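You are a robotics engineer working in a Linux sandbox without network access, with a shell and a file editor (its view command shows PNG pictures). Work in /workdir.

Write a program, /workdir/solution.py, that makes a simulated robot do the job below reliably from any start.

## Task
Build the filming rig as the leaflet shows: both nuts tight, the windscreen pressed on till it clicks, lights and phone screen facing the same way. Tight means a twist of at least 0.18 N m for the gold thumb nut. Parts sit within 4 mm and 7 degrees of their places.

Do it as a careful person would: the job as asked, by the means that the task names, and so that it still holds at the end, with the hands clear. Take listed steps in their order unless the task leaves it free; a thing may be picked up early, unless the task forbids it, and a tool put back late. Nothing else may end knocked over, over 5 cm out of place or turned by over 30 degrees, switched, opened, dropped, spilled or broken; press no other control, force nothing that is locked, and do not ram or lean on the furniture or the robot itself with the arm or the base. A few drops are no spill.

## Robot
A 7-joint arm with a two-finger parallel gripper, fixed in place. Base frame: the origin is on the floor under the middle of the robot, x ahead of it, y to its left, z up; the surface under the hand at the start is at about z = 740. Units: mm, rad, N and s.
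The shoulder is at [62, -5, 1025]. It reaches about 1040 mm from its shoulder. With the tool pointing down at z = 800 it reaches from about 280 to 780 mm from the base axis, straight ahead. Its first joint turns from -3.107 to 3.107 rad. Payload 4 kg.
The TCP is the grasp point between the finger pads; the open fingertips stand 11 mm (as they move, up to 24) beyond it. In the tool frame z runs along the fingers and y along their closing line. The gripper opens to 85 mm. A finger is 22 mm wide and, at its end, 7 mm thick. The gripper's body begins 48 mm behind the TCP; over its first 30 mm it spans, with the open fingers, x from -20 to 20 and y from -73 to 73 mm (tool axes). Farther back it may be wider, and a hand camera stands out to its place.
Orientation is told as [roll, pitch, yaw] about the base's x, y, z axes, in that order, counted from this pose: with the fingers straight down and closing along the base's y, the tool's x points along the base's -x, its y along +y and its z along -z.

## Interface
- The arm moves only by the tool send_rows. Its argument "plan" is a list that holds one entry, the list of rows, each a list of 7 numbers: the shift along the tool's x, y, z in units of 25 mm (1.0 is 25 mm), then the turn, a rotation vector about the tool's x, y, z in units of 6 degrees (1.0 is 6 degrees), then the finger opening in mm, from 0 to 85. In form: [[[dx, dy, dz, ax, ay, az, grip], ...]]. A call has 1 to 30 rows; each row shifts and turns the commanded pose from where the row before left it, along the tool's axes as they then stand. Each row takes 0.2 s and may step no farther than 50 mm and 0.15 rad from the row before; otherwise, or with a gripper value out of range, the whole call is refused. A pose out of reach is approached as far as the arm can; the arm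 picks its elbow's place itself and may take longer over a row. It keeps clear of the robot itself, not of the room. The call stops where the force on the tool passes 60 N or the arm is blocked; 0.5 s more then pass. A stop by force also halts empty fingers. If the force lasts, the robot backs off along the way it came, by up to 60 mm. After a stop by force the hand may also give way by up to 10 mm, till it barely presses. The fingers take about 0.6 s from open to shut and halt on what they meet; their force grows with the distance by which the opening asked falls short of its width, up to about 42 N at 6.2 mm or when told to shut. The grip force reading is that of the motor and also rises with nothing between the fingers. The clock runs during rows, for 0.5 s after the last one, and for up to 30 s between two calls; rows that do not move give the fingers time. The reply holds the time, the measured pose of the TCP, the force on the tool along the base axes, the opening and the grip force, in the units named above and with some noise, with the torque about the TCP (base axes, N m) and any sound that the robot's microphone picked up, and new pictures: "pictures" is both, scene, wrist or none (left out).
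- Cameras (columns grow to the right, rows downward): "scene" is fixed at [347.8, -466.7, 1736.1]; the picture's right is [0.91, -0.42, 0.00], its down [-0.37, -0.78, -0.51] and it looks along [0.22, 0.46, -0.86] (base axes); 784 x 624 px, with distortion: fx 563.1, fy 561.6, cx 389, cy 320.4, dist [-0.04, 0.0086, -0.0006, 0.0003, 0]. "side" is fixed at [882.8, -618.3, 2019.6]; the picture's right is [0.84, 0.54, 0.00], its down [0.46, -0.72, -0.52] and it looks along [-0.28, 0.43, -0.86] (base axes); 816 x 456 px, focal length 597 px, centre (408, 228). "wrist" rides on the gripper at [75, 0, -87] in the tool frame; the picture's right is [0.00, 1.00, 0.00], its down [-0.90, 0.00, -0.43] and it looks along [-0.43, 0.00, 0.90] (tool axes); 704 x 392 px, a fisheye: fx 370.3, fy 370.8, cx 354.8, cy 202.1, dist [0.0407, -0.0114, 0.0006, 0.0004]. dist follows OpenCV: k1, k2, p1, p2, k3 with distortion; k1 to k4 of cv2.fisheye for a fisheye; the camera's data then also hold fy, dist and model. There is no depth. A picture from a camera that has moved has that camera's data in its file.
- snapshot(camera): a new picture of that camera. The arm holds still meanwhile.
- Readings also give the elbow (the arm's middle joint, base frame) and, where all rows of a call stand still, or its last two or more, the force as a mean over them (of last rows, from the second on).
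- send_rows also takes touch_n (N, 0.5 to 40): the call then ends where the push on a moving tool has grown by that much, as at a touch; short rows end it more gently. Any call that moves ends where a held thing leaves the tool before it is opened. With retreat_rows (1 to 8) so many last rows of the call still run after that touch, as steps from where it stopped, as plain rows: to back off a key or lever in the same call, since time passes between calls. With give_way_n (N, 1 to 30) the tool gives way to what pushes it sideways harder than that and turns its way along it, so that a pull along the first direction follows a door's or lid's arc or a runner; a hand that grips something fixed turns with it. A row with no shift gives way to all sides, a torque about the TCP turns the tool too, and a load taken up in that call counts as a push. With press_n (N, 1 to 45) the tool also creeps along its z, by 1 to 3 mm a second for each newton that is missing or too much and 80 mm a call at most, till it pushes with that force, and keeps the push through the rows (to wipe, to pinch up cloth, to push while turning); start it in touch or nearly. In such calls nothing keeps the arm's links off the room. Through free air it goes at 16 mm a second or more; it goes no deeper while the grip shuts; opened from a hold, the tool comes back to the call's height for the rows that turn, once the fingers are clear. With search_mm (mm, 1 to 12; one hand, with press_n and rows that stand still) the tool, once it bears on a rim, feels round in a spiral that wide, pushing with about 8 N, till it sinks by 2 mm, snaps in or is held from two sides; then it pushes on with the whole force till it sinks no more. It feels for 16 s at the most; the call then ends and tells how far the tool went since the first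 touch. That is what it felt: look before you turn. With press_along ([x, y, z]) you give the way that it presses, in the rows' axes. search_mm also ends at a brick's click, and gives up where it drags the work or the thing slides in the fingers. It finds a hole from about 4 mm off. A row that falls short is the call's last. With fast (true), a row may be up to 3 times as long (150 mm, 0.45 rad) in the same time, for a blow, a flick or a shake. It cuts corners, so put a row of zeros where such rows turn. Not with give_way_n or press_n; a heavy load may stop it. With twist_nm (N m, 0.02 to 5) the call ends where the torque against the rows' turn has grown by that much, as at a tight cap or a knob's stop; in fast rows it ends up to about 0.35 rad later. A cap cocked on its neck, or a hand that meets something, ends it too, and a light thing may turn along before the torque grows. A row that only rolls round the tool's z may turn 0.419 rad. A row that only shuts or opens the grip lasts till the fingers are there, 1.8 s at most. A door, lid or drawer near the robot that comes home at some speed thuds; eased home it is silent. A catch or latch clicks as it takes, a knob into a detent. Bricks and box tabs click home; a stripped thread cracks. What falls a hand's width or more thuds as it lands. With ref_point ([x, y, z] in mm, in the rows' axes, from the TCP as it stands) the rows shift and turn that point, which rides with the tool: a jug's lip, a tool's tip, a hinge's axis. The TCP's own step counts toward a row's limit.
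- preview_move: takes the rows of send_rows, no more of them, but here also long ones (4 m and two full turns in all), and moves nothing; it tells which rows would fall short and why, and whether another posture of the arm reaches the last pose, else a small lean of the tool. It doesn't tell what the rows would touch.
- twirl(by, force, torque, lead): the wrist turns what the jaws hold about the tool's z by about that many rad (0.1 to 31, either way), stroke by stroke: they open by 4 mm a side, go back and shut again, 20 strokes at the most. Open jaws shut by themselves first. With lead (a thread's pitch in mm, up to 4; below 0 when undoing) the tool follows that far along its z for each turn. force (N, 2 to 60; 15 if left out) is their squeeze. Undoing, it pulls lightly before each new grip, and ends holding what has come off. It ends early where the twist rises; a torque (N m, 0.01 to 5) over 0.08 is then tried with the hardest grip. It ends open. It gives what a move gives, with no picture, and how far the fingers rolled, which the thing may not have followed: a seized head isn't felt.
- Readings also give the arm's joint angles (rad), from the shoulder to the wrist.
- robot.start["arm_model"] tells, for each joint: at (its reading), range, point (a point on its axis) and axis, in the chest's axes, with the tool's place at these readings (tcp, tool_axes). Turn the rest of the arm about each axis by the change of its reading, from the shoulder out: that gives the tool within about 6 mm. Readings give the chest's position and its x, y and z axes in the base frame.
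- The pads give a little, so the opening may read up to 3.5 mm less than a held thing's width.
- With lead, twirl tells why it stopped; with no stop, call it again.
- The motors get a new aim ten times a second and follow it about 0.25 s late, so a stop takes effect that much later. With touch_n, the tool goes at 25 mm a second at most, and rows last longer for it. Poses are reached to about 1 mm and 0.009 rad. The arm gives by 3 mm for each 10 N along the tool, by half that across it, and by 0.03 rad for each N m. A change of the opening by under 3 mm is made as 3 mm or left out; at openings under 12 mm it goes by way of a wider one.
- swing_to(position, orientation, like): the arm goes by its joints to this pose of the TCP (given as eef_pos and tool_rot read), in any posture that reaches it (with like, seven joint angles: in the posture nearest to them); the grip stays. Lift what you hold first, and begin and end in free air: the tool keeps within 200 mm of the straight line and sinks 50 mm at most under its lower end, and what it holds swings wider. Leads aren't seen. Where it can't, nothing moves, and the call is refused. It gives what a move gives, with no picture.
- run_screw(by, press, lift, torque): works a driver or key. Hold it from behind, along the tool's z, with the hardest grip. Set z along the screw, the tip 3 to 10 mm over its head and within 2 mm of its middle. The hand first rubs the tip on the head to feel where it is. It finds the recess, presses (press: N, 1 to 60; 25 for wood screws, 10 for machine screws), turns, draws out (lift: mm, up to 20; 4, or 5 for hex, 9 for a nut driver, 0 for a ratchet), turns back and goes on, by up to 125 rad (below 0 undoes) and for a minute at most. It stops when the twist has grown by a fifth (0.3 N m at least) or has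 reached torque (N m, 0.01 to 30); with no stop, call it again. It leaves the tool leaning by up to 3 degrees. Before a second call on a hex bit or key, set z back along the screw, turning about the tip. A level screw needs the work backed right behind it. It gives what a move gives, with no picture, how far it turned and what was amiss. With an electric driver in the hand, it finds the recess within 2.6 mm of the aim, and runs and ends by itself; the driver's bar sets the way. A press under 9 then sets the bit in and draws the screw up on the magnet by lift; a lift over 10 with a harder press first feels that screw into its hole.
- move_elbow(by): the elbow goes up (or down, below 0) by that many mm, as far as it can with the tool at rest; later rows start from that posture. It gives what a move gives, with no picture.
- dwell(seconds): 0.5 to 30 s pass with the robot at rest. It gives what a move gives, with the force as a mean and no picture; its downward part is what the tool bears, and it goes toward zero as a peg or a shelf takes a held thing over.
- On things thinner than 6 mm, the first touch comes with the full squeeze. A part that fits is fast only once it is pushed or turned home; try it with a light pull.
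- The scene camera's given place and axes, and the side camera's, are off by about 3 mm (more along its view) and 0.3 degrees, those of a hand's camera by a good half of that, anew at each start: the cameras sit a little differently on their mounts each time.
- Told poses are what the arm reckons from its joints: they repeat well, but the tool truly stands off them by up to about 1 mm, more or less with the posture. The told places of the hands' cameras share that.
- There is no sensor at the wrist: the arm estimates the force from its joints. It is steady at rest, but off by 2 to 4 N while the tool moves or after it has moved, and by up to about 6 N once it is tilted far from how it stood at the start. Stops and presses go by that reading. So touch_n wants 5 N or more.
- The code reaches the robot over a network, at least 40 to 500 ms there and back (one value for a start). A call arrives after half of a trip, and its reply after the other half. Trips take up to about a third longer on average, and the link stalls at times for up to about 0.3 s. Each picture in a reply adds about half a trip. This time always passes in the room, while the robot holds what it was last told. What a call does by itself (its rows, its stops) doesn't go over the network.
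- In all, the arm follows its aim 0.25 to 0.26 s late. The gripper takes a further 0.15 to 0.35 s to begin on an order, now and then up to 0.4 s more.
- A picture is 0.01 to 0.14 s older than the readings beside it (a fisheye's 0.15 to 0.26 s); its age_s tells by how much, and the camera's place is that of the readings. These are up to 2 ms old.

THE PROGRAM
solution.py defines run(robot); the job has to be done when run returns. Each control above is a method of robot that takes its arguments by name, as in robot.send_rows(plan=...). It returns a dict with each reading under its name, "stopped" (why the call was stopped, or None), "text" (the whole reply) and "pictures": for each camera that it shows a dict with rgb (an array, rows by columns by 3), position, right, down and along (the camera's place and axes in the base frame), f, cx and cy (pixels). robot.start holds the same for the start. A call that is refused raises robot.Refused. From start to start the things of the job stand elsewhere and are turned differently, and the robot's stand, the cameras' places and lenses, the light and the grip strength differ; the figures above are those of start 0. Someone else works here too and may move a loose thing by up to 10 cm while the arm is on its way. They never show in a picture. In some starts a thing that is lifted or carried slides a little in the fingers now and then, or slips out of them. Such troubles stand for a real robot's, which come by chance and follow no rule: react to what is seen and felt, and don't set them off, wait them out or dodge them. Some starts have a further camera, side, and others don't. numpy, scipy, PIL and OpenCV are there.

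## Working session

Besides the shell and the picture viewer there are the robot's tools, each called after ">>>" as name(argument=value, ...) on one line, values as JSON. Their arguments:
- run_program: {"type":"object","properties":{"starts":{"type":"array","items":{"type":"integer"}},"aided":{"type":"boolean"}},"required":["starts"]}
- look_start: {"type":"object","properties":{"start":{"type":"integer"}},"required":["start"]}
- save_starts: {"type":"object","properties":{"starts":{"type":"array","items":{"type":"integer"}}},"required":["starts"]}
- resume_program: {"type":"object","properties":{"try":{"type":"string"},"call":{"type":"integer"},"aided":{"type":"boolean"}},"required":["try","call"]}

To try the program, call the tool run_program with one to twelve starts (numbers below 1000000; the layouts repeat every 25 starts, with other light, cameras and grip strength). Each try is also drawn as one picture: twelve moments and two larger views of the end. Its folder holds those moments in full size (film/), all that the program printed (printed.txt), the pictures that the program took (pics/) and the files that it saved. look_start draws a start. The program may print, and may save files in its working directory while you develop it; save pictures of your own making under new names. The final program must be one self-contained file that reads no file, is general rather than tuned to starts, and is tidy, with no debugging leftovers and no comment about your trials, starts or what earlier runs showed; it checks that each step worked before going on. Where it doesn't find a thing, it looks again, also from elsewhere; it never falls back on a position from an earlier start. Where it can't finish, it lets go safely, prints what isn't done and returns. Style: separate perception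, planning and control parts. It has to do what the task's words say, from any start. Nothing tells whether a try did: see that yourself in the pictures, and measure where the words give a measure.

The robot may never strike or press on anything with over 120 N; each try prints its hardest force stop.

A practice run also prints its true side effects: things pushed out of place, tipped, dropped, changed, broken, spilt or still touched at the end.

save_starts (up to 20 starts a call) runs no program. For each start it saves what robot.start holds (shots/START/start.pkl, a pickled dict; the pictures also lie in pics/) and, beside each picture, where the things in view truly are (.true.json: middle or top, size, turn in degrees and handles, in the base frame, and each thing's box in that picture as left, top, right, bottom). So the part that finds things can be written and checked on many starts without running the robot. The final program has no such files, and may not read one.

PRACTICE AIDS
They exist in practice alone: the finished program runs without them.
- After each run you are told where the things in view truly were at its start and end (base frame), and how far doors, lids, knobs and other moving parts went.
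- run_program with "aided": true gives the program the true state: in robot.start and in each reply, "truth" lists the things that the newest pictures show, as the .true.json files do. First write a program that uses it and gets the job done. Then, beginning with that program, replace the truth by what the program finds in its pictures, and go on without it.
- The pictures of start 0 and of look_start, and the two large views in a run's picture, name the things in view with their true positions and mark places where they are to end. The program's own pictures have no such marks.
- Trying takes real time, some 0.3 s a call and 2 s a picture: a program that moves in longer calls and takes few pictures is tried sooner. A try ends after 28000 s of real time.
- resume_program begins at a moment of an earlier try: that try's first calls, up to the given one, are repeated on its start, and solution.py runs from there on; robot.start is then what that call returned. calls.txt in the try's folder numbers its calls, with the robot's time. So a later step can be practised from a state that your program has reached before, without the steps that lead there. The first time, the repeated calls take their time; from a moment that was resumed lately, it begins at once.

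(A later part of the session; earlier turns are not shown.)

>>> run_program(starts=[200,201,202,203,204,205,206,207,208,209,210,211], aided=true)

```text
start 200: the program did not end by itself; ended at 40 s after 20 calls; force stops 0; side effects: none; picture: runs/029_start200/film.png
truly, at the start (base frame, mm): filming rig base middle [517.0, 259.0, 786.0], turned -175.0 degrees; white battery pack middle [485.0, 477.0, 752.0], turned 11.0 degrees; pink rig bar middle [707.0, 115.0, 748.0], turned -87.0 degrees; stand ring light middle [597.0, -315.0, 827.0], turned 180.0 degrees; blue phone cradle middle [460.0, -249.0, 773.0], turned 67.0 degrees; grey fill light middle [493.0, -3.0, 751.0], turned -13.0 degrees; red microphone mount middle [675.0, -370.0, 760.0], turned -108.0 degrees; black pop shield middle [597.0, -45.0, 806.0], turned 180.0 degrees; purple phone middle [602.0, 494.0, 814.0], turned 17.0 degrees; yellow light filter middle [622.0, 427.0, 780.0], turned 17.0 degrees; silver pencil microphone middle [635.0, 383.0, 797.0], turned 17.0 degrees; gold thumb nut middle [660.0, -162.0, 747.0], turned 88.0 degrees; gold thumb nut middle [707.0, -177.0, 747.0], turned -169.0 degrees; orange windscreen middle [654.0, 560.0, 760.0], turned -175.0 degrees; slotted block middle [619.0, 435.0, 752.0], turned 107.0 degrees
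truly, at the end (base frame, mm): filming rig base middle [517.0, 259.0, 786.0], turned -175.0 degrees; white battery pack middle [485.0, 477.0, 752.0], turned 11.0 degrees; pink rig bar middle [707.0, 115.0, 748.0], turned -87.0 degrees; stand ring light middle [597.0, -315.0, 827.0], turned 180.0 degrees; blue phone cradle middle [460.0, -249.0, 773.0], turned 67.0 degrees; grey fill light middle [493.0, -3.0, 751.0], turned -13.0 degrees; red microphone mount middle [675.0, -370.0, 760.0], turned -108.0 degrees; black pop shield middle [597.0, -45.0, 806.0], turned 180.0 degrees; purple phone middle [602.0, 494.0, 814.0], turned 17.0 degrees; yellow light filter middle [622.0, 427.0, 780.0], turned 17.0 degrees; silver pencil microphone middle [635.0, 383.0, 797.0], turned 17.0 degrees; gold thumb nut middle [660.0, -162.0, 747.0], turned 88.0 degrees; gold thumb nut middle [707.0, -177.0, 747.0], turned -169.0 degrees; orange windscreen middle [654.0, 560.0, 760.0], turned -175.0 degrees; slotted block middle [619.0, 435.0, 752.0], turned 107.0 degrees

start 201: the program did not end by itself; ended at 50 s after 23 calls; force stops 0; side effects: none; picture: runs/029_start201/film.png
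truly, at the start (base frame, mm): filming rig base middle [562.0, 214.0, 786.0], turned 79.0 degrees; white battery pack middle [346.0, 356.0, 752.0], turned 6.0 degrees; pink rig bar middle [704.0, 388.0, 748.0], turned 88.0 degrees; stand ring light middle [634.0, -232.0, 827.0], turned 169.0 degrees; blue phone cradle middle [412.0, 28.0, 773.0], turned 23.0 degrees; grey fill light middle [396.0, -76.0, 751.0], turned -84.0 degrees; red microphone mount middle [570.0, -196.0, 760.0], turned 84.0 degrees; black pop shield middle [684.0, 33.0, 806.0], turned 169.0 degrees; purple phone middle [617.0, 526.0, 814.0], turned -16.0 degrees; yellow light filter middle [598.0, 458.0, 780.0], turned -16.0 degrees; silver pencil microphone middle [585.0, 414.0, 797.0], turned -16.0 degrees; gold thumb nut middle [470.0, -238.0, 747.0], turned 151.0 degrees; gold thumb nut middle [447.0, 92.0, 747.0], turned 158.0 degrees; orange windscreen middle [475.0, 367.0, 760.0], turned -14.0 degrees; peg block middle [659.0, -99.0, 751.0], turned -101.0 degrees
truly, at the end (base frame, mm): filming rig base middle [562.0, 214.0, 786.0], turned 79.0 degrees; white battery pack middle [346.0, 356.0, 752.0], turned 6.0 degrees; pink rig bar middle [704.0, 388.0, 748.0], turned 88.0 degrees; stand ring light middle [634.0, -232.0, 827.0], turned 169.0 degrees; blue phone cradle middle [412.0, 28.0, 773.0], turned 23.0 degrees; grey fill light middle [396.0, -76.0, 751.0], turned -84.0 degrees; red microphone mount middle [570.0, -196.0, 760.0], turned 84.0 degrees; black pop shield middle [684.0, 33.0, 806.0], turned 169.0 degrees; purple phone middle [617.0, 526.0, 814.0], turned -16.0 degrees; yellow light filter middle [598.0, 458.0, 780.0], turned -16.0 degrees; silver pencil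 microphone middle [585.0, 414.0, 797.0], turned -16.0 degrees; gold thumb nut middle [470.0, -238.0, 747.0], turned 151.0 degrees; gold thumb nut middle [447.0, 92.0, 747.0], turned 158.0 degrees; orange windscreen middle [475.0, 367.0, 760.0], turned -14.0 degrees; slotted block middle [600.0, 467.0, 752.0], turned 74.0 degrees

start 202: the program ran to its end; ended at 2850 s after 885 calls; force stops 0; side effects: rig mount is still touched; picture: runs/029_start202/film.png
truly, at the start (base frame, mm): filming rig base middle [560.0, 144.0, 786.0], turned -83.0 degrees; white battery pack middle [407.0, 218.0, 752.0], turned -14.0 degrees; pink rig bar middle [701.0, 116.0, 748.0], turned -94.0 degrees; stand ring light middle [597.0, -315.0, 827.0], turned 180.0 degrees; blue phone cradle middle [515.0, -98.0, 773.0], turned 137.0 degrees; grey fill light middle [433.0, -22.0, 751.0], turned -158.0 degrees; red microphone mount middle [714.0, -150.0, 760.0], turned -19.0 degrees; black pop shield middle [597.0, -45.0, 806.0], turned 180.0 degrees; purple phone middle [584.0, 441.0, 814.0], turned -4.0 degrees; yellow light filter middle [580.0, 371.0, 780.0], turned -4.0 degrees; silver pencil microphone middle [577.0, 325.0, 797.0], turned -4.0 degrees; gold thumb nut middle [438.0, -128.0, 747.0], turned 117.0 degrees; gold thumb nut middle [429.0, 98.0, 747.0], turned -155.0 degrees; orange windscreen middle [576.0, 503.0, 760.0], turned -78.0 degrees; peg block middle [597.0, -180.0, 751.0], turned -90.0 degrees
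truly, at the end (base frame, mm): filming rig base middle [588.0, 146.0, 786.0], turned -67.0 degrees; white battery pack middle [588.0, 146.0, 766.0], turned -67.0 degrees; pink rig bar middle [588.0, 145.0, 814.0], turned -67.0 degrees; stand ring light middle [597.0, -314.0, 827.0], turned 180.0 degrees; blue phone cradle middle [477.0, -72.0, 750.0], turned 136.0 degrees; grey fill light middle [345.0, 497.0, 750.0], turned -2.0 degrees; red microphone mount middle [405.0, 507.0, 1054.0], turned 95.0 degrees; black pop shield middle [597.0, -45.0, 806.0], turned 180.0 degrees; purple phone middle [584.0, 441.0, 814.0], turned -4.0 degrees; yellow light filter middle [580.0, 371.0, 780.0], turned -4.0 degrees; silver pencil microphone middle [577.0, 325.0, 797.0], turned -4.0 degrees; gold thumb nut middle [616.0, 82.0, 829.0], turned 108.0 degrees; gold thumb nut middle [560.0, 210.0, 829.0], turned -171.0 degrees; orange windscreen middle [576.0, 503.0, 760.0], turned -78.0 degrees; slotted block middle [580.0, 380.0, 752.0], turned 86.0 degrees
itted: microphone mount (step 5), fill light (step 5), phone cradle (step 5), ring light (step 5), microphone (step 6), phone (step 6), light filter (step 6), pop shield (step 7), windscreen (step 7).

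start 203: the program ran to its end; ended at 1403 s after 521 calls; force stops 0; side effects: none; picture: runs/029_start203/film.png
truly, at the start (base frame, mm): filming rig base middle [501.0, 262.0, 786.0], turned -177.0 degrees; white battery pack middle [502.0, 403.0, 752.0], turned -175.0 degrees; pink rig bar middle [667.0, 197.0, 748.0], turned -88.0 degrees; stand ring light middle [590.0, -211.0, 827.0], turned 180.0 degrees; blue phone cradle middle [358.0, -21.0, 773.0], turned 93.0 degrees; grey fill light middle [466.0, -254.0, 771.0], turned 64.0 degrees; red microphone mount middle [685.0, -76.0, 760.0], turned 163.0 degrees; black pop shield middle [590.0, 59.0, 806.0], turned 180.0 degrees; purple phone middle [627.0, 590.0, 814.0], turned -31.0 degrees; yellow light filter middle [592.0, 529.0, 780.0], turned -31.0 degrees; silver pencil microphone middle [568.0, 490.0, 797.0], turned -31.0 degrees; gold thumb nut middle [568.0, 165.0, 747.0], turned 135.0 degrees; gold thumb nut middle [474.0, -79.0, 747.0], turned 69.0 degrees; orange windscreen middle [495.0, 729.0, 760.0], turned 140.0 degrees; peg block middle [590.0, -76.0, 751.0], turned -90.0 degrees
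truly, at the end (base frame, mm): filming rig base middle [501.0, 263.0, 786.0], turned -176.0 degrees; white battery pack middle [502.0, 263.0, 766.0], turned -176.0 degrees; pink rig bar middle [501.0, 263.0, 814.0], turned -176.0 degrees; stand ring light middle [324.0, 251.0, 887.0], turned 4.0 degrees; blue phone cradle middle [502.0, 263.0, 840.0], turned 4.0 degrees; grey fill light middle [679.0, 274.0, 847.0], turned 3.0 degrees; red microphone mount middle [620.0, 254.0, 837.0], turned 4.0 degrees; black pop shield middle [622.0, 230.0, 894.0], turned -176.0 degrees; purple phone middle [501.0, 262.0, 912.0], turned 4.0 degrees; yellow light filter middle [680.0, 268.0, 876.0], turned 4.0 degrees; silver pencil microphone middle [619.0, 270.0, 889.0], turned -23.0 degrees; gold thumb nut middle [432.0, 258.0, 829.0], turned -68.0 degrees; gold thumb nut middle [571.0, 267.0, 829.0], turned 52.0 degrees; orange windscreen middle [619.0, 270.0, 936.0], turned 174.0 degrees; peg block middle [590.0, -76.0, 751.0], turned -90.0 degrees
[521] The rig is built.

start 204: the program ran to its end; ended at 1564 s after 581 calls; force stops 0; side effects: none; picture: runs/029_start204/film.png
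truly, at the start (base frame, mm): filming rig base middle [612.0, 135.0, 786.0], turned -90.0 degrees; white battery pack middle [484.0, 469.0, 752.0], turned 13.0 degrees; pink rig bar middle [467.0, 195.0, 748.0], turned -104.0 degrees; stand ring light middle [626.0, -345.0, 827.0], turned 176.0 degrees; blue phone cradle middle [487.0, -205.0, 773.0], turned -109.0 degrees; grey fill light middle [727.0, -140.0, 751.0], turned 30.0 degrees; red microphone mount middle [776.0, 46.0, 760.0], turned 143.0 degrees; black pop shield middle [645.0, -76.0, 806.0], turned 176.0 degrees; purple phone middle [591.0, 457.0, 814.0], turned 25.0 degrees; yellow light filter middle [620.0, 393.0, 780.0], turned 25.0 degrees; silver pencil microphone middle [639.0, 351.0, 797.0], turned 25.0 degrees; gold thumb nut middle [472.0, -45.0, 747.0], turned 150.0 degrees; gold thumb nut middle [707.0, 112.0, 747.0], turned 33.0 degrees; orange windscreen middle [830.0, 364.0, 760.0], turned 74.0 degrees; peg block middle [635.0, -210.0, 751.0], turned -94.0 degrees
truly, at the end (base frame, mm): filming rig base middle [612.0, 138.0, 786.0], turned -109.0 degrees; white battery pack middle [612.0, 138.0, 766.0], turned 71.0 degrees; pink rig bar middle [612.0, 138.0, 814.0], turned -109.0 degrees; stand ring light middle [554.0, -30.0, 887.0], turned 71.0 degrees; blue phone cradle middle [611.0, 138.0, 840.0], turned -109.0 degrees; grey fill light middle [670.0, 306.0, 847.0], turned 71.0 degrees; red microphone mount middle [664.0, 245.0, 837.0], turned 71.0 degrees; black pop shield middle [687.0, 237.0, 894.0], turned -109.0 degrees; purple phone middle [611.0, 138.0, 912.0], turned 71.0 degrees; yellow light filter middle [675.0, 304.0, 876.0], turned 71.0 degrees; silver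 pencil microphone middle [649.0, 250.0, 889.0], turned 10.0 degrees; gold thumb nut middle [589.0, 71.0, 829.0], turned 150.0 degrees; gold thumb nut middle [634.0, 204.0, 829.0], turned 33.0 degrees; orange windscreen middle [649.0, 250.0, 936.0], turned 51.0 degrees; filming rig leaflet middle [925.0, 69.0, 873.0], turned -86.0 degrees; peg block middle [635.0, -210.0, 751.0], turned -94.0 degrees
[581] The rig is built.

start 205: the program ran to its end; ended at 1239 s after 420 calls; force stops 0; side effects: none; picture: runs/029_start205/film.png
truly, at the start (base frame, mm): filming rig base middle [391.0, 215.0, 786.0], turned -161.0 degrees; white battery pack middle [683.0, 405.0, 752.0], turned -75.0 degrees; pink rig bar middle [658.0, 102.0, 748.0], turned -94.0 degrees; stand ring light middle [597.0, -415.0, 827.0], turned 180.0 degrees; blue phone cradle middle [340.0, -39.0, 773.0], turned 70.0 degrees; grey fill light middle [442.0, -429.0, 751.0], turned 134.0 degrees; red microphone mount middle [665.0, -252.0, 760.0], turned -8.0 degrees; black pop shield middle [597.0, -145.0, 806.0], turned 180.0 degrees; purple phone middle [574.0, 393.0, 814.0], turned -8.0 degrees; yellow light filter middle [564.0, 324.0, 780.0], turned -8.0 degrees; silver pencil microphone middle [558.0, 278.0, 797.0], turned -8.0 degrees; gold thumb nut middle [458.0, 63.0, 747.0], turned 67.0 degrees; gold thumb nut middle [463.0, -20.0, 747.0], turned -6.0 degrees; orange windscreen middle [413.0, 353.0, 760.0], turned -30.0 degrees; peg block middle [597.0, -280.0, 751.0], turned -90.0 degrees
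truly, at the end (base frame, mm): filming rig base middle [395.0, 200.0, 786.0], turned -170.0 degrees; white battery pack middle [395.0, 200.0, 766.0], turned 10.0 degrees; pink rig bar middle [395.0, 200.0, 814.0], turned -170.0 degrees; stand ring light middle [220.0, 169.0, 887.0], turned 10.0 degrees; blue phone cradle middle [395.0, 200.0, 840.0], turned 10.0 degrees; grey fill light middle [570.0, 231.0, 847.0], turned 10.0 degrees; red microphone mount middle [514.0, 205.0, 837.0], turned 10.0 degrees; black pop shield middle [518.0, 181.0, 894.0], turned -170.0 degrees; purple phone middle [395.0, 199.0, 912.0], turned 10.0 degrees; yellow light filter middle [571.0, 225.0, 876.0], turned 10.0 degrees; silver pencil microphone middle [511.0, 220.0, 889.0], turned -19.0 degrees; gold thumb nut middle [326.0, 188.0, 829.0], turned 73.0 degrees; gold thumb nut middle [464.0, 212.0, 829.0], turned -6.0 degrees; orange windscreen middle [511.0, 220.0, 936.0], turned -20.0 degrees; slotted block middle [566.0, 332.0, 752.0], turned 82.0 degrees
[420] The rig is built.

start 206: the program ran to its end; ended at 815 s after 203 calls; force stops 0; side effects: none; picture: runs/029_start206/film.png
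truly, at the start (base frame, mm): filming rig base middle [576.0, 184.0, 786.0], turned -147.0 degrees; white battery pack middle [742.0, 461.0, 752.0], turned 56.0 degrees; pink rig bar middle [758.0, 155.0, 748.0], turned 90.0 degrees; stand ring light middle [662.0, -348.0, 827.0], turned -180.0 degrees; blue phone cradle middle [572.0, -283.0, 773.0], turned 29.0 degrees; grey fill light middle [598.0, 9.0, 751.0], turned 2.0 degrees; red microphone mount middle [736.0, -147.0, 760.0], turned 15.0 degrees; black pop shield middle [660.0, -78.0, 806.0], turned -180.0 degrees; purple phone middle [545.0, 480.0, 814.0], turned 27.0 degrees; yellow light filter middle [576.0, 417.0, 780.0], turned 27.0 degrees; silver pencil microphone middle [597.0, 376.0, 797.0], turned 27.0 degrees; gold thumb nut middle [553.0, -8.0, 747.0], turned 112.0 degrees; gold thumb nut middle [441.0, -3.0, 747.0], turned 3.0 degrees; orange windscreen middle [648.0, 579.0, 760.0], turned -54.0 degrees; peg block middle [661.0, -213.0, 751.0], turned -90.0 degrees
truly, at the end (base frame, mm): filming rig base middle [576.0, 184.0, 786.0], turned -147.0 degrees; white battery pack middle [577.0, 184.0, 766.0], turned -147.0 degrees; pink rig bar middle [576.0, 184.0, 814.0], turned -147.0 degrees; stand ring light middle [662.0, -348.0, 827.0], turned -180.0 degrees; blue phone cradle middle [572.0, -283.0, 773.0], turned 29.0 degrees; grey fill light middle [398.0, -327.0, 751.0], turned 154.0 degrees; red microphone mount middle [322.0, -311.0, 753.0], turned -138.0 degrees; black pop shield middle [660.0, -78.0, 806.0], turned -180.0 degrees; purple phone middle [545.0, 480.0, 814.0], turned 27.0 degrees; yellow light filter middle [576.0, 417.0, 780.0], turned 27.0 degrees; silver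 pencil microphone middle [597.0, 376.0, 797.0], turned 27.0 degrees; gold thumb nut middle [518.0, 146.0, 829.0], turned 113.0 degrees; gold thumb nut middle [635.0, 222.0, 829.0], turned -8.0 degrees; orange windscreen middle [648.0, 579.0, 760.0], turned -54.0 degrees
itted: microphone mount (step 5), fill light (step 5), phone cradle (step 5), ring light (step 5), microphone (step 6), phone (step 6), light filter (step 6), pop shield (step 7), windscreen (step 7).

start 207: the program ran to its end; ended at 1292 s after 450 calls; force stops 0; side effects: none; picture: runs/029_start207/film.png
truly, at the start (base frame, mm): filming rig base middle [477.0, 158.0, 786.0], turned -135.0 degrees; white battery pack middle [370.0, 357.0, 752.0], turned 100.0 degrees; pink rig bar middle [682.0, 370.0, 748.0], turned -86.0 degrees; stand ring light middle [581.0, -325.0, 827.0], turned 177.0 degrees; blue phone cradle middle [812.0, -234.0, 773.0], turned -156.0 degrees; grey fill light middle [700.0, -66.0, 751.0], turned -101.0 degrees; red microphone mount middle [374.0, -94.0, 760.0], turned -148.0 degrees; black pop shield middle [596.0, -56.0, 806.0], turned 177.0 degrees; purple phone middle [559.0, 487.0, 814.0], turned 1.0 degrees; yellow light filter middle [561.0, 417.0, 780.0], turned 1.0 degrees; silver pencil microphone middle [562.0, 371.0, 797.0], turned 1.0 degrees; gold thumb nut middle [838.0, -121.0, 747.0], turned -66.0 degrees; gold thumb nut middle [430.0, -2.0, 747.0], turned -22.0 degrees; orange windscreen middle [589.0, 308.0, 760.0], turned 94.0 degrees; peg block middle [589.0, -190.0, 751.0], turned -93.0 degrees
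truly, at the end (base frame, mm): filming rig base middle [477.0, 158.0, 786.0], turned -135.0 degrees; white battery pack middle [477.0, 158.0, 766.0], turned 45.0 degrees; pink rig bar middle [477.0, 158.0, 814.0], turned 45.0 degrees; stand ring light middle [602.0, 285.0, 887.0], turned -134.0 degrees; blue phone cradle middle [477.0, 158.0, 840.0], turned -134.0 degrees; grey fill light middle [352.0, 32.0, 847.0], turned -135.0 degrees; red microphone mount middle [382.0, 85.0, 837.0], turned -135.0 degrees; black pop shield middle [365.0, 102.0, 895.0], turned -134.0 degrees; purple phone middle [477.0, 159.0, 912.0], turned -134.0 degrees; yellow light filter middle [348.0, 36.0, 876.0], turned 45.0 degrees; silver pencil microphone middle [393.0, 74.0, 889.0], turned 15.0 degrees; gold thumb nut middle [428.0, 108.0, 829.0], turned -61.0 degrees; gold thumb nut middle [526.0, 208.0, 829.0], turned -20.0 degrees; orange windscreen middle [393.0, 74.0, 936.0], turned 91.0 degrees; filming rig leaflet middle [841.0, 247.0, 873.0], turned -93.0 degrees; peg block middle [589.0, -190.0, 751.0], turned -93.0 degrees
[450] The rig is built.

start 208: the program ran to its end; ended at 1100 s after 382 calls; force stops 0; side effects: none; picture: runs/029_start208/film.png
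truly, at the start (base frame, mm): filming rig base middle [438.0, 49.0, 786.0], turned -6.0 degrees; white battery pack middle [562.0, 185.0, 752.0], turned 163.0 degrees; pink rig bar middle [665.0, 85.0, 748.0], turned -90.0 degrees; stand ring light middle [558.0, -391.0, 827.0], turned 174.0 degrees; blue phone cradle middle [743.0, -226.0, 773.0], turned 114.0 degrees; grey fill light middle [603.0, -11.0, 751.0], turned 176.0 degrees; red microphone mount middle [657.0, -186.0, 760.0], turned 9.0 degrees; black pop shield middle [585.0, -122.0, 806.0], turned 174.0 degrees; purple phone middle [538.0, 504.0, 814.0], turned 6.0 degrees; yellow light filter middle [545.0, 435.0, 780.0], turned 6.0 degrees; silver pencil microphone middle [549.0, 389.0, 797.0], turned 6.0 degrees; gold thumb nut middle [578.0, 280.0, 747.0], turned 96.0 degrees; gold thumb nut middle [455.0, -217.0, 747.0], turned -174.0 degrees; orange windscreen middle [333.0, 233.0, 760.0], turned 158.0 degrees; peg block middle [571.0, -257.0, 751.0], turned -96.0 degrees
truly, at the end (base frame, mm): filming rig base middle [438.0, 49.0, 786.0], turned -6.0 degrees; white battery pack middle [438.0, 49.0, 766.0], turned 174.0 degrees; pink rig bar middle [438.0, 50.0, 814.0], turned 174.0 degrees; stand ring light middle [261.0, 68.0, 887.0], turned -6.0 degrees; blue phone cradle middle [438.0, 50.0, 840.0], turned 174.0 degrees; grey fill light middle [615.0, 30.0, 847.0], turned -6.0 degrees; red microphone mount middle [554.0, 22.0, 837.0], turned -5.0 degrees; black pop shield middle [552.0, -3.0, 894.0], turned 175.0 degrees; purple phone middle [439.0, 50.0, 912.0], turned -6.0 degrees; yellow light filter middle [615.0, 24.0, 876.0], turned -5.0 degrees; silver pencil microphone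 middle [555.0, 37.0, 889.0], turned -36.0 degrees; gold thumb nut middle [507.0, 42.0, 829.0], turned 78.0 degrees; gold thumb nut middle [368.0, 56.0, 829.0], turned 167.0 degrees; orange windscreen middle [555.0, 37.0, 936.0], turned -148.0 degrees; peg block middle [571.0, -257.0, 751.0], turned -96.0 degrees
[382] The rig is built.

start 209: the program ran to its end; ended at 1468 s after 503 calls; force stops 0; side effects: none; picture: runs/029_start209/film.png
truly, at the start (base frame, mm): filming rig base middle [559.0, 145.0, 786.0], turned -93.0 degrees; white battery pack middle [672.0, 376.0, 752.0], turned -108.0 degrees; pink rig bar middle [426.0, 225.0, 748.0], turned -102.0 degrees; stand ring light middle [599.0, -306.0, 827.0], turned 178.0 degrees; blue phone cradle middle [370.0, -143.0, 773.0], turned 37.0 degrees; grey fill light middle [710.0, -84.0, 751.0], turned 80.0 degrees; red microphone mount middle [667.0, 46.0, 760.0], turned -3.0 degrees; black pop shield middle [609.0, -36.0, 806.0], turned 178.0 degrees; purple phone middle [550.0, 563.0, 814.0], turned 11.0 degrees; yellow light filter middle [564.0, 495.0, 780.0], turned 11.0 degrees; silver pencil microphone middle [573.0, 450.0, 797.0], turned 11.0 degrees; gold thumb nut middle [720.0, 62.0, 747.0], turned -77.0 degrees; gold thumb nut middle [454.0, -49.0, 747.0], turned 33.0 degrees; orange windscreen middle [451.0, 529.0, 760.0], turned 80.0 degrees; peg block middle [604.0, -171.0, 751.0], turned -92.0 degrees
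truly, at the end (base frame, mm): filming rig base middle [559.0, 145.0, 786.0], turned -93.0 degrees; white battery pack middle [559.0, 145.0, 766.0], turned -93.0 degrees; pink rig bar middle [559.0, 145.0, 814.0], turned -93.0 degrees; stand ring light middle [567.0, 323.0, 887.0], turned -94.0 degrees; blue phone cradle middle [559.0, 145.0, 840.0], turned 88.0 degrees; grey fill light middle [550.0, -33.0, 847.0], turned -93.0 degrees; red microphone mount middle [538.0, 28.0, 837.0], turned -93.0 degrees; black pop shield middle [513.0, 29.0, 894.0], turned -93.0 degrees; purple phone middle [558.0, 144.0, 912.0], turned -92.0 degrees; yellow light filter middle [544.0, -33.0, 876.0], turned 87.0 degrees; silver pencil microphone middle [553.0, 26.0, 889.0], turned -2.0 degrees; gold thumb nut middle [556.0, 75.0, 829.0], turned -91.0 degrees; gold thumb nut middle [563.0, 215.0, 829.0], turned 20.0 degrees; orange windscreen middle [553.0, 26.0, 936.0], turned 13.0 degrees; filming rig leaflet middle [865.0, 195.0, 873.0], turned -95.0 degrees; peg block middle [603.0, -170.0, 751.0], turned -92.0 degrees
[503] The rig is built.

start 210: the program ran to its end; ended at 1207 s after 418 calls; force stops 0; side effects: none; picture: runs/029_start210/film.png
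truly, at the start (base frame, mm): filming rig base middle [452.0, 166.0, 786.0], turned -149.0 degrees; white battery pack middle [484.0, 335.0, 752.0], turned -5.0 degrees; pink rig bar middle [665.0, 135.0, 748.0], turned -90.0 degrees; stand ring light middle [597.0, -315.0, 827.0], turned 180.0 degrees; blue phone cradle middle [711.0, -66.0, 773.0], turned -85.0 degrees; grey fill light middle [641.0, -395.0, 751.0], turned -53.0 degrees; red microphone mount middle [756.0, -208.0, 760.0], turned -67.0 degrees; black pop shield middle [597.0, -45.0, 806.0], turned 180.0 degrees; purple phone middle [587.0, 521.0, 814.0], turned -6.0 degrees; yellow light filter middle [580.0, 452.0, 780.0], turned -6.0 degrees; silver pencil microphone middle [575.0, 406.0, 797.0], turned -6.0 degrees; gold thumb nut middle [407.0, -39.0, 747.0], turned 26.0 degrees; gold thumb nut middle [524.0, -1.0, 747.0], turned -160.0 degrees; orange windscreen middle [560.0, 599.0, 760.0], turned -140.0 degrees; slotted block middle [581.0, 461.0, 752.0], turned 84.0 degrees
truly, at the end (base frame, mm): filming rig base middle [453.0, 166.0, 786.0], turned -149.0 degrees; white battery pack middle [453.0, 166.0, 766.0], turned 31.0 degrees; pink rig bar middle [453.0, 165.0, 814.0], turned -150.0 degrees; stand ring light middle [300.0, 75.0, 887.0], turned 30.0 degrees; blue phone cradle middle [453.0, 166.0, 840.0], turned -149.0 degrees; grey fill light middle [607.0, 255.0, 847.0], turned 31.0 degrees; red microphone mount middle [562.0, 211.0, 837.0], turned 30.0 degrees; black pop shield middle [575.0, 190.0, 895.0], turned -150.0 degrees; purple phone middle [453.0, 166.0, 912.0], turned 31.0 degrees; yellow light filter middle [610.0, 250.0, 876.0], turned 30.0 degrees; silver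 pencil microphone middle [554.0, 224.0, 889.0], turned 1.0 degrees; gold thumb nut middle [392.0, 130.0, 829.0], turned 9.0 degrees; gold thumb nut middle [513.0, 201.0, 829.0], turned -170.0 degrees; orange windscreen middle [554.0, 224.0, 936.0], turned -82.0 degrees; filming rig leaflet middle [858.0, 186.0, 873.0], turned -94.0 degrees; peg block middle [597.0, -180.0, 751.0], turned -90.0 degrees
[418] The rig is built.

start 211: the program ran to its end; ended at 1689 s after 689 calls; force stops 0; side effects: none; picture: runs/029_start211/film.png
truly, at the start (base frame, mm): filming rig base middle [608.0, 138.0, 786.0], turned -90.0 degrees; white battery pack middle [372.0, 173.0, 752.0], turned -128.0 degrees; pink rig bar middle [715.0, 135.0, 748.0], turned -90.0 degrees; stand ring light middle [621.0, -347.0, 827.0], turned -175.0 degrees; blue phone cradle middle [452.0, -33.0, 773.0], turned -112.0 degrees; grey fill light middle [486.0, -242.0, 751.0], turned -113.0 degrees; red microphone mount middle [539.0, -8.0, 760.0], turned -109.0 degrees; black pop shield middle [598.0, -78.0, 806.0], turned -175.0 degrees; purple phone middle [649.0, 476.0, 814.0], turned -20.0 degrees; yellow light filter middle [625.0, 410.0, 780.0], turned -20.0 degrees; silver pencil microphone middle [609.0, 367.0, 797.0], turned -20.0 degrees; gold thumb nut middle [488.0, 187.0, 747.0], turned -90.0 degrees; gold thumb nut middle [799.0, -38.0, 747.0], turned -88.0 degrees; orange windscreen middle [537.0, 623.0, 760.0], turned -114.0 degrees; slotted block middle [628.0, 419.0, 752.0], turned 70.0 degrees
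truly, at the end (base frame, mm): filming rig base middle [586.0, 161.0, 786.0], turned -79.0 degrees; white battery pack middle [586.0, 161.0, 766.0], turned -79.0 degrees; pink rig bar middle [585.0, 161.0, 814.0], turned -79.0 degrees; stand ring light middle [619.0, -14.0, 887.0], turned 100.0 degrees; blue phone cradle middle [585.0, 161.0, 840.0], turned -79.0 degrees; grey fill light middle [552.0, 336.0, 847.0], turned 101.0 degrees; red microphone mount middle [578.0, 279.0, 837.0], turned 101.0 degrees; black pop shield middle [598.0, -78.0, 806.0], turned -175.0 degrees; purple phone middle [586.0, 161.0, 912.0], turned 102.0 degrees; yellow light filter middle [558.0, 337.0, 876.0], turned 101.0 degrees; silver pencil microphone middle [563.0, 276.0, 889.0], turned -19.0 degrees; gold thumb nut middle [572.0, 230.0, 829.0], turned -95.0 degrees; gold thumb nut middle [599.0, 92.0, 829.0], turned -118.0 degrees; orange windscreen middle [563.0, 276.0, 936.0], turned -106.0 degrees; filming rig leaflet middle [907.0, 266.0, 873.0], turned -79.0 degrees; peg block middle [609.0, -213.0, 751.0], turned -85.0 degrees
[689] Not done: these parts are not fitted: pop shield (step 7).
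```

```bash
cd /workdir; ls; ls runs | tail -30; wc -l src/*.py; cat dev/build.sh; cat dev/brief.sh
```

```text
__pycache__
dev
pics
runs
shots
shown.pkl
solution.py
src
start0
tmp
023_start149
024_start150
024_start151
024_start154
024_start161
024_start168
024_start171
025_start126
025_start128
025_start142
025_start148
025_start149
025_start151
025_start154
025_start168
026_start168
027_start168
028_start168
029_start200
029_start201
029_start202
029_start203
029_start204
029_start205
029_start206
029_start207
029_start208
029_start209
029_start210
029_start211
    13 src/00_head.py
   277 src/10_geometry.py
   269 src/20_parts.py
   270 src/30_camera.py
   237 src/40_finding.py
   169 src/45_world.py
    83 src/47_closeup.py
   162 src/48_load.py
    62 src/50_kinematics.py
   203 src/55_space.py
   188 src/60_grasps.py
   263 src/65_steps.py
   128 src/70_arm.py
   348 src/75_worker.py
   207 src/80_fitting.py
   139 src/90_job.py
  3018 total
#!/bin/bash
# usage: build.sh final | build.sh STOP [RUN SEAT]
cd /workdir
if [ "$1" = final ]; then cat src/*.py > solution.py; else
cat src/*.py dev/rec.py $EXTRA > solution.py
python3 - "$@" >> solution.py <<'P'
import sys,pickle,base64
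print('STOP =',sys.argv[1]); s=None
if len(sys.argv)>2:
    k=sys.argv[3]; n,s=pickle.load(open(f'runs/{sys.argv[2]}/log.pkl','rb'))['states'][int(k) if k.isdigit() else k]; s=base64.b64encode(pickle.dumps(s)); print('resume at own call',n,file=sys.stderr)
print('STATE =',s)
P
fi
python3 -c "import solution" && wc -l solution.py
#!/bin/bash
# brief.sh RUN... : only the unusual lines
for r in "$@"; do echo "## $r"; grep -E "Setback|SLIP|SHOWN|CHANGES|REVIEW|SHOVE|PARK|PRESSED|enter False|home False|screwed False|HOOK|PROUD|FALLEN|Traceback|Error|site.*Drag|Not done|SOUND" /workdir/runs/$r/notes.txt | grep -vE "SOUND.*snap" | cut -c1-${W:-120} | head -${N:-30}; done
```

```bash
cd /workdir; for r in 029_start200 029_start201; do ls -la runs/$r; cat runs/$r/printed.txt | tail -20; cat runs/$r/calls.txt | tail -5 | cut -c1-200; cat runs/$r/notes.txt | tail; done; free -m; nproc
```

```text
total 1308
drwxr-xr-x   4 agent agent    4096 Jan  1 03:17 .
drwxr-xr-x 103 agent agent    4096 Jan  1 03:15 ..
-rw-r--r--   1 agent agent     362 Jan  1  1970 calls.txt
drwxr-xr-x   2 agent agent    4096 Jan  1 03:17 film
-rw-r--r--   1 agent agent 1156696 Jan  1  1970 film.png
drwxr-xr-x   2 agent agent    4096 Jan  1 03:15 pics
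-rw-r--r--   1 agent agent       0 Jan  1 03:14 printed.txt
-rw-r--r--   1 agent agent  157906 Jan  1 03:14 solution.py
15 32.1 s send_rows
16 34.8 s swing_to
17 36.0 s send_rows
18 38.7 s swing_to
19 40.0 s send_rows
total 1296
drwxr-xr-x   4 agent agent    4096 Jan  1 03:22 .
drwxr-xr-x 103 agent agent    4096 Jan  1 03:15 ..
-rw-r--r--   1 agent agent     400 Jan  1  1970 calls.txt
drwxr-xr-x   2 agent agent    4096 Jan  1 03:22 film
-rw-r--r--   1 agent agent 1143324 Jan  1  1970 film.png
drwxr-xr-x   2 agent agent    4096 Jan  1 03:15 pics
-rw-r--r--   1 agent agent       0 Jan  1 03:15 printed.txt
-rw-r--r--   1 agent agent  157906 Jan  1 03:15 solution.py
17 43.6 s send_rows
18 45.9 s swing_to
19 46.8 s send_rows
20 49.1 s swing_to
21 50.1 s send_rows
               total        used        free      shared  buff/cache   available
Mem:            3984         334        3692          13         163        3650
Swap:              0           0           0
2cat: runs/029_start200/notes.txt: No such file or directory
cat: runs/029_start201/notes.txt: No such file or directory
```

```bash
cd /workdir; N=40 W=160 dev/brief.sh 029_start202 029_start206 029_start211; cat runs/029_start20[26]/printed.txt runs/029_start211/printed.txt | cut -c1-300 | tail -40
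```

```text
## 029_start202
[21] site (np.float64(-1.0), Drag(side=-1, angle=0.29670597283903605, slide=0), ['fill light']) cpu 63.22
[182]   home False -3.16
[197]   PRESSED microphone mount 30.0 short -11.1 []
[206]   PRESSED microphone mount 40.5 short -8.5 []
[207] Setback: the microphone mount is not where it should be.
[213] REVIEW
[244] Setback: there is no free way.
[244] REVIEW
[292] Setback: the fingers missed the fill light.
[292] REVIEW
[312]   CHANGES [['fill light'], []]
[338] Setback: the fingers met something at the fill light.
[338] REVIEW
[380]   CHANGES [[], ['light filter']]
[386] Setback: the fill light slipped out of the fingers.
[392] REVIEW
[424] Setback: there is no free way.
[424] REVIEW
[471] Setback: the fingers missed the phone cradle.
[471] REVIEW
[489]   CHANGES [['phone cradle'], []]
[514] Setback: the fingers met something at the phone cradle.
[514] REVIEW
[534]   CHANGES [['phone cradle'], []]
[560] Setback: the fingers met something at the ring light.
[560] REVIEW
[605] Setback: the fingers met something at the ring light.
[605] REVIEW
[651] Setback: the fingers met something at the ring light.
[651] REVIEW
[699] Setback: the fingers missed the ring light.
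[699] REVIEW
[746] Setback: the fingers missed the ring light.
[746] REVIEW
[792] Setback: the fingers met something at the fill light.
[792] REVIEW
[838] Setback: the fingers met something at the fill light.
[838] REVIEW
[883] Setback: the fingers met something at the fill light.
[885] Not done: these parts are not fitted: microphone mount (step 5), fill light (step 5), phone cradle (step 5), ring light (step 5), microphone (step 6), pho
## 029_start206
[37]   load SLIP [-1.89 -0.42  3.12] [ 0.09 -1.52  0.29]  T[ 0.5  0.9 -0.2] t90
[41]   SHOWN [-0.92 -0.73  3.54] [ 0.55 -2.13  0.49]  T[1.3 0.5 0.1] t91
[79]   home False 4.02
[92]   PRESSED battery 35.0 short 0.19 []
[186]   enter False ((0, 0),) [True, False] short 12.61 [-0.63  1.02]
[192]   SHOWN [ 0.8  -0.13 -0.88] [5.02 0.59 6.56]  T[1.4 0.6 0.1] t45
[192] Setback: there is no free way.
[192] PARK
[192] Setback: there is no free way.
[192] PARK
[192] Setback: there is no free way.
[192] PARK
[192] Setback: there is no free way.
[192] PARK
[192] Setback: there is no free way.
[192] PARK
[192] Setback: there is no free way.
[192] PARK
[192] Setback: there is no free way.
[192] PARK
[192] Setback: there is no free way.
[192] PARK
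[192] Setback: there is no free way.
[192] PARK
[192] Setback: there is no free way.
[192] PARK
[192] Setback: there is no free way.
[192] PARK
[192] Setback: there is no free way.
[192] PARK
[192] Setback: there is no free way.
[192] PARK
[192] Setback: there is no free way.
[192] PARK
[192] Setback: there is no free way.
[192] PARK
[192] Setback: there is no free way.
[203] Not done: these parts are not fitted: microphone mount (step 5), fill light (step 5), phone cradle (step 5), ring light (step 5), microphone (step 6), pho
## 029_start211
[20] site (np.float64(1.0), Drag(side=1, angle=0.17453292519943295, slide=28), ['thumb nut', 'fill light']) cpu 71.11
[38] site (np.float64(1.0), Drag(side=1, angle=0.0, slide=15), ['thumb nut', 'fill light']) cpu 79.18
[55] site (np.float64(1.0), Drag(side=1, angle=0.0, slide=15), ['thumb nut', 'fill light']) cpu 108.4
[136]   home False 4.18
[150]   PRESSED battery 35.0 short 4.56 []
[161]   PRESSED battery 47.25 short 4.56 []
[161] Setback: the battery does not go home.
[161] REVIEW
[204]   enter False ((0, 0),) [True, False] short 7.11 [-0.11  0.96]
[209]   SHOWN [-1.11  0.09  2.24] [-0.36 -4.84 -0.07]  T[ 0.1 -0.3 -1. ] t56
[223]   home False 1.08
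[236]   PRESSED battery 35.0 short 0.06 []
[558] Setback: no way was found to take the pop shield.
[558] REVIEW
[584] Setback: no way was found to take the pop shield.
[584] REVIEW
[610] Setback: no way was found to take the pop shield.
[610] REVIEW
[636] Setback: no way was found to take the pop shield.
[636] REVIEW
[662] Setback: no way was found to take the pop shield.
[662] REVIEW
[689] Not done: these parts are not fitted: pop shield (step 7).
itted: microphone mount (step 5), fill light (step 5), phone cradle (step 5), ring light (step 5), microphone (step 6), phone (step 6), light filter (step 6), pop shield (step 7), windscreen (step 7).
itted: microphone mount (step 5), fill light (step 5), phone cradle (step 5), ring light (step 5), microphone (step 6), phone (step 6), light filter (step 6), pop shield (step 7), windscreen (step 7).
[689] Not done: these parts are not fitted: pop shield (step 7).
```

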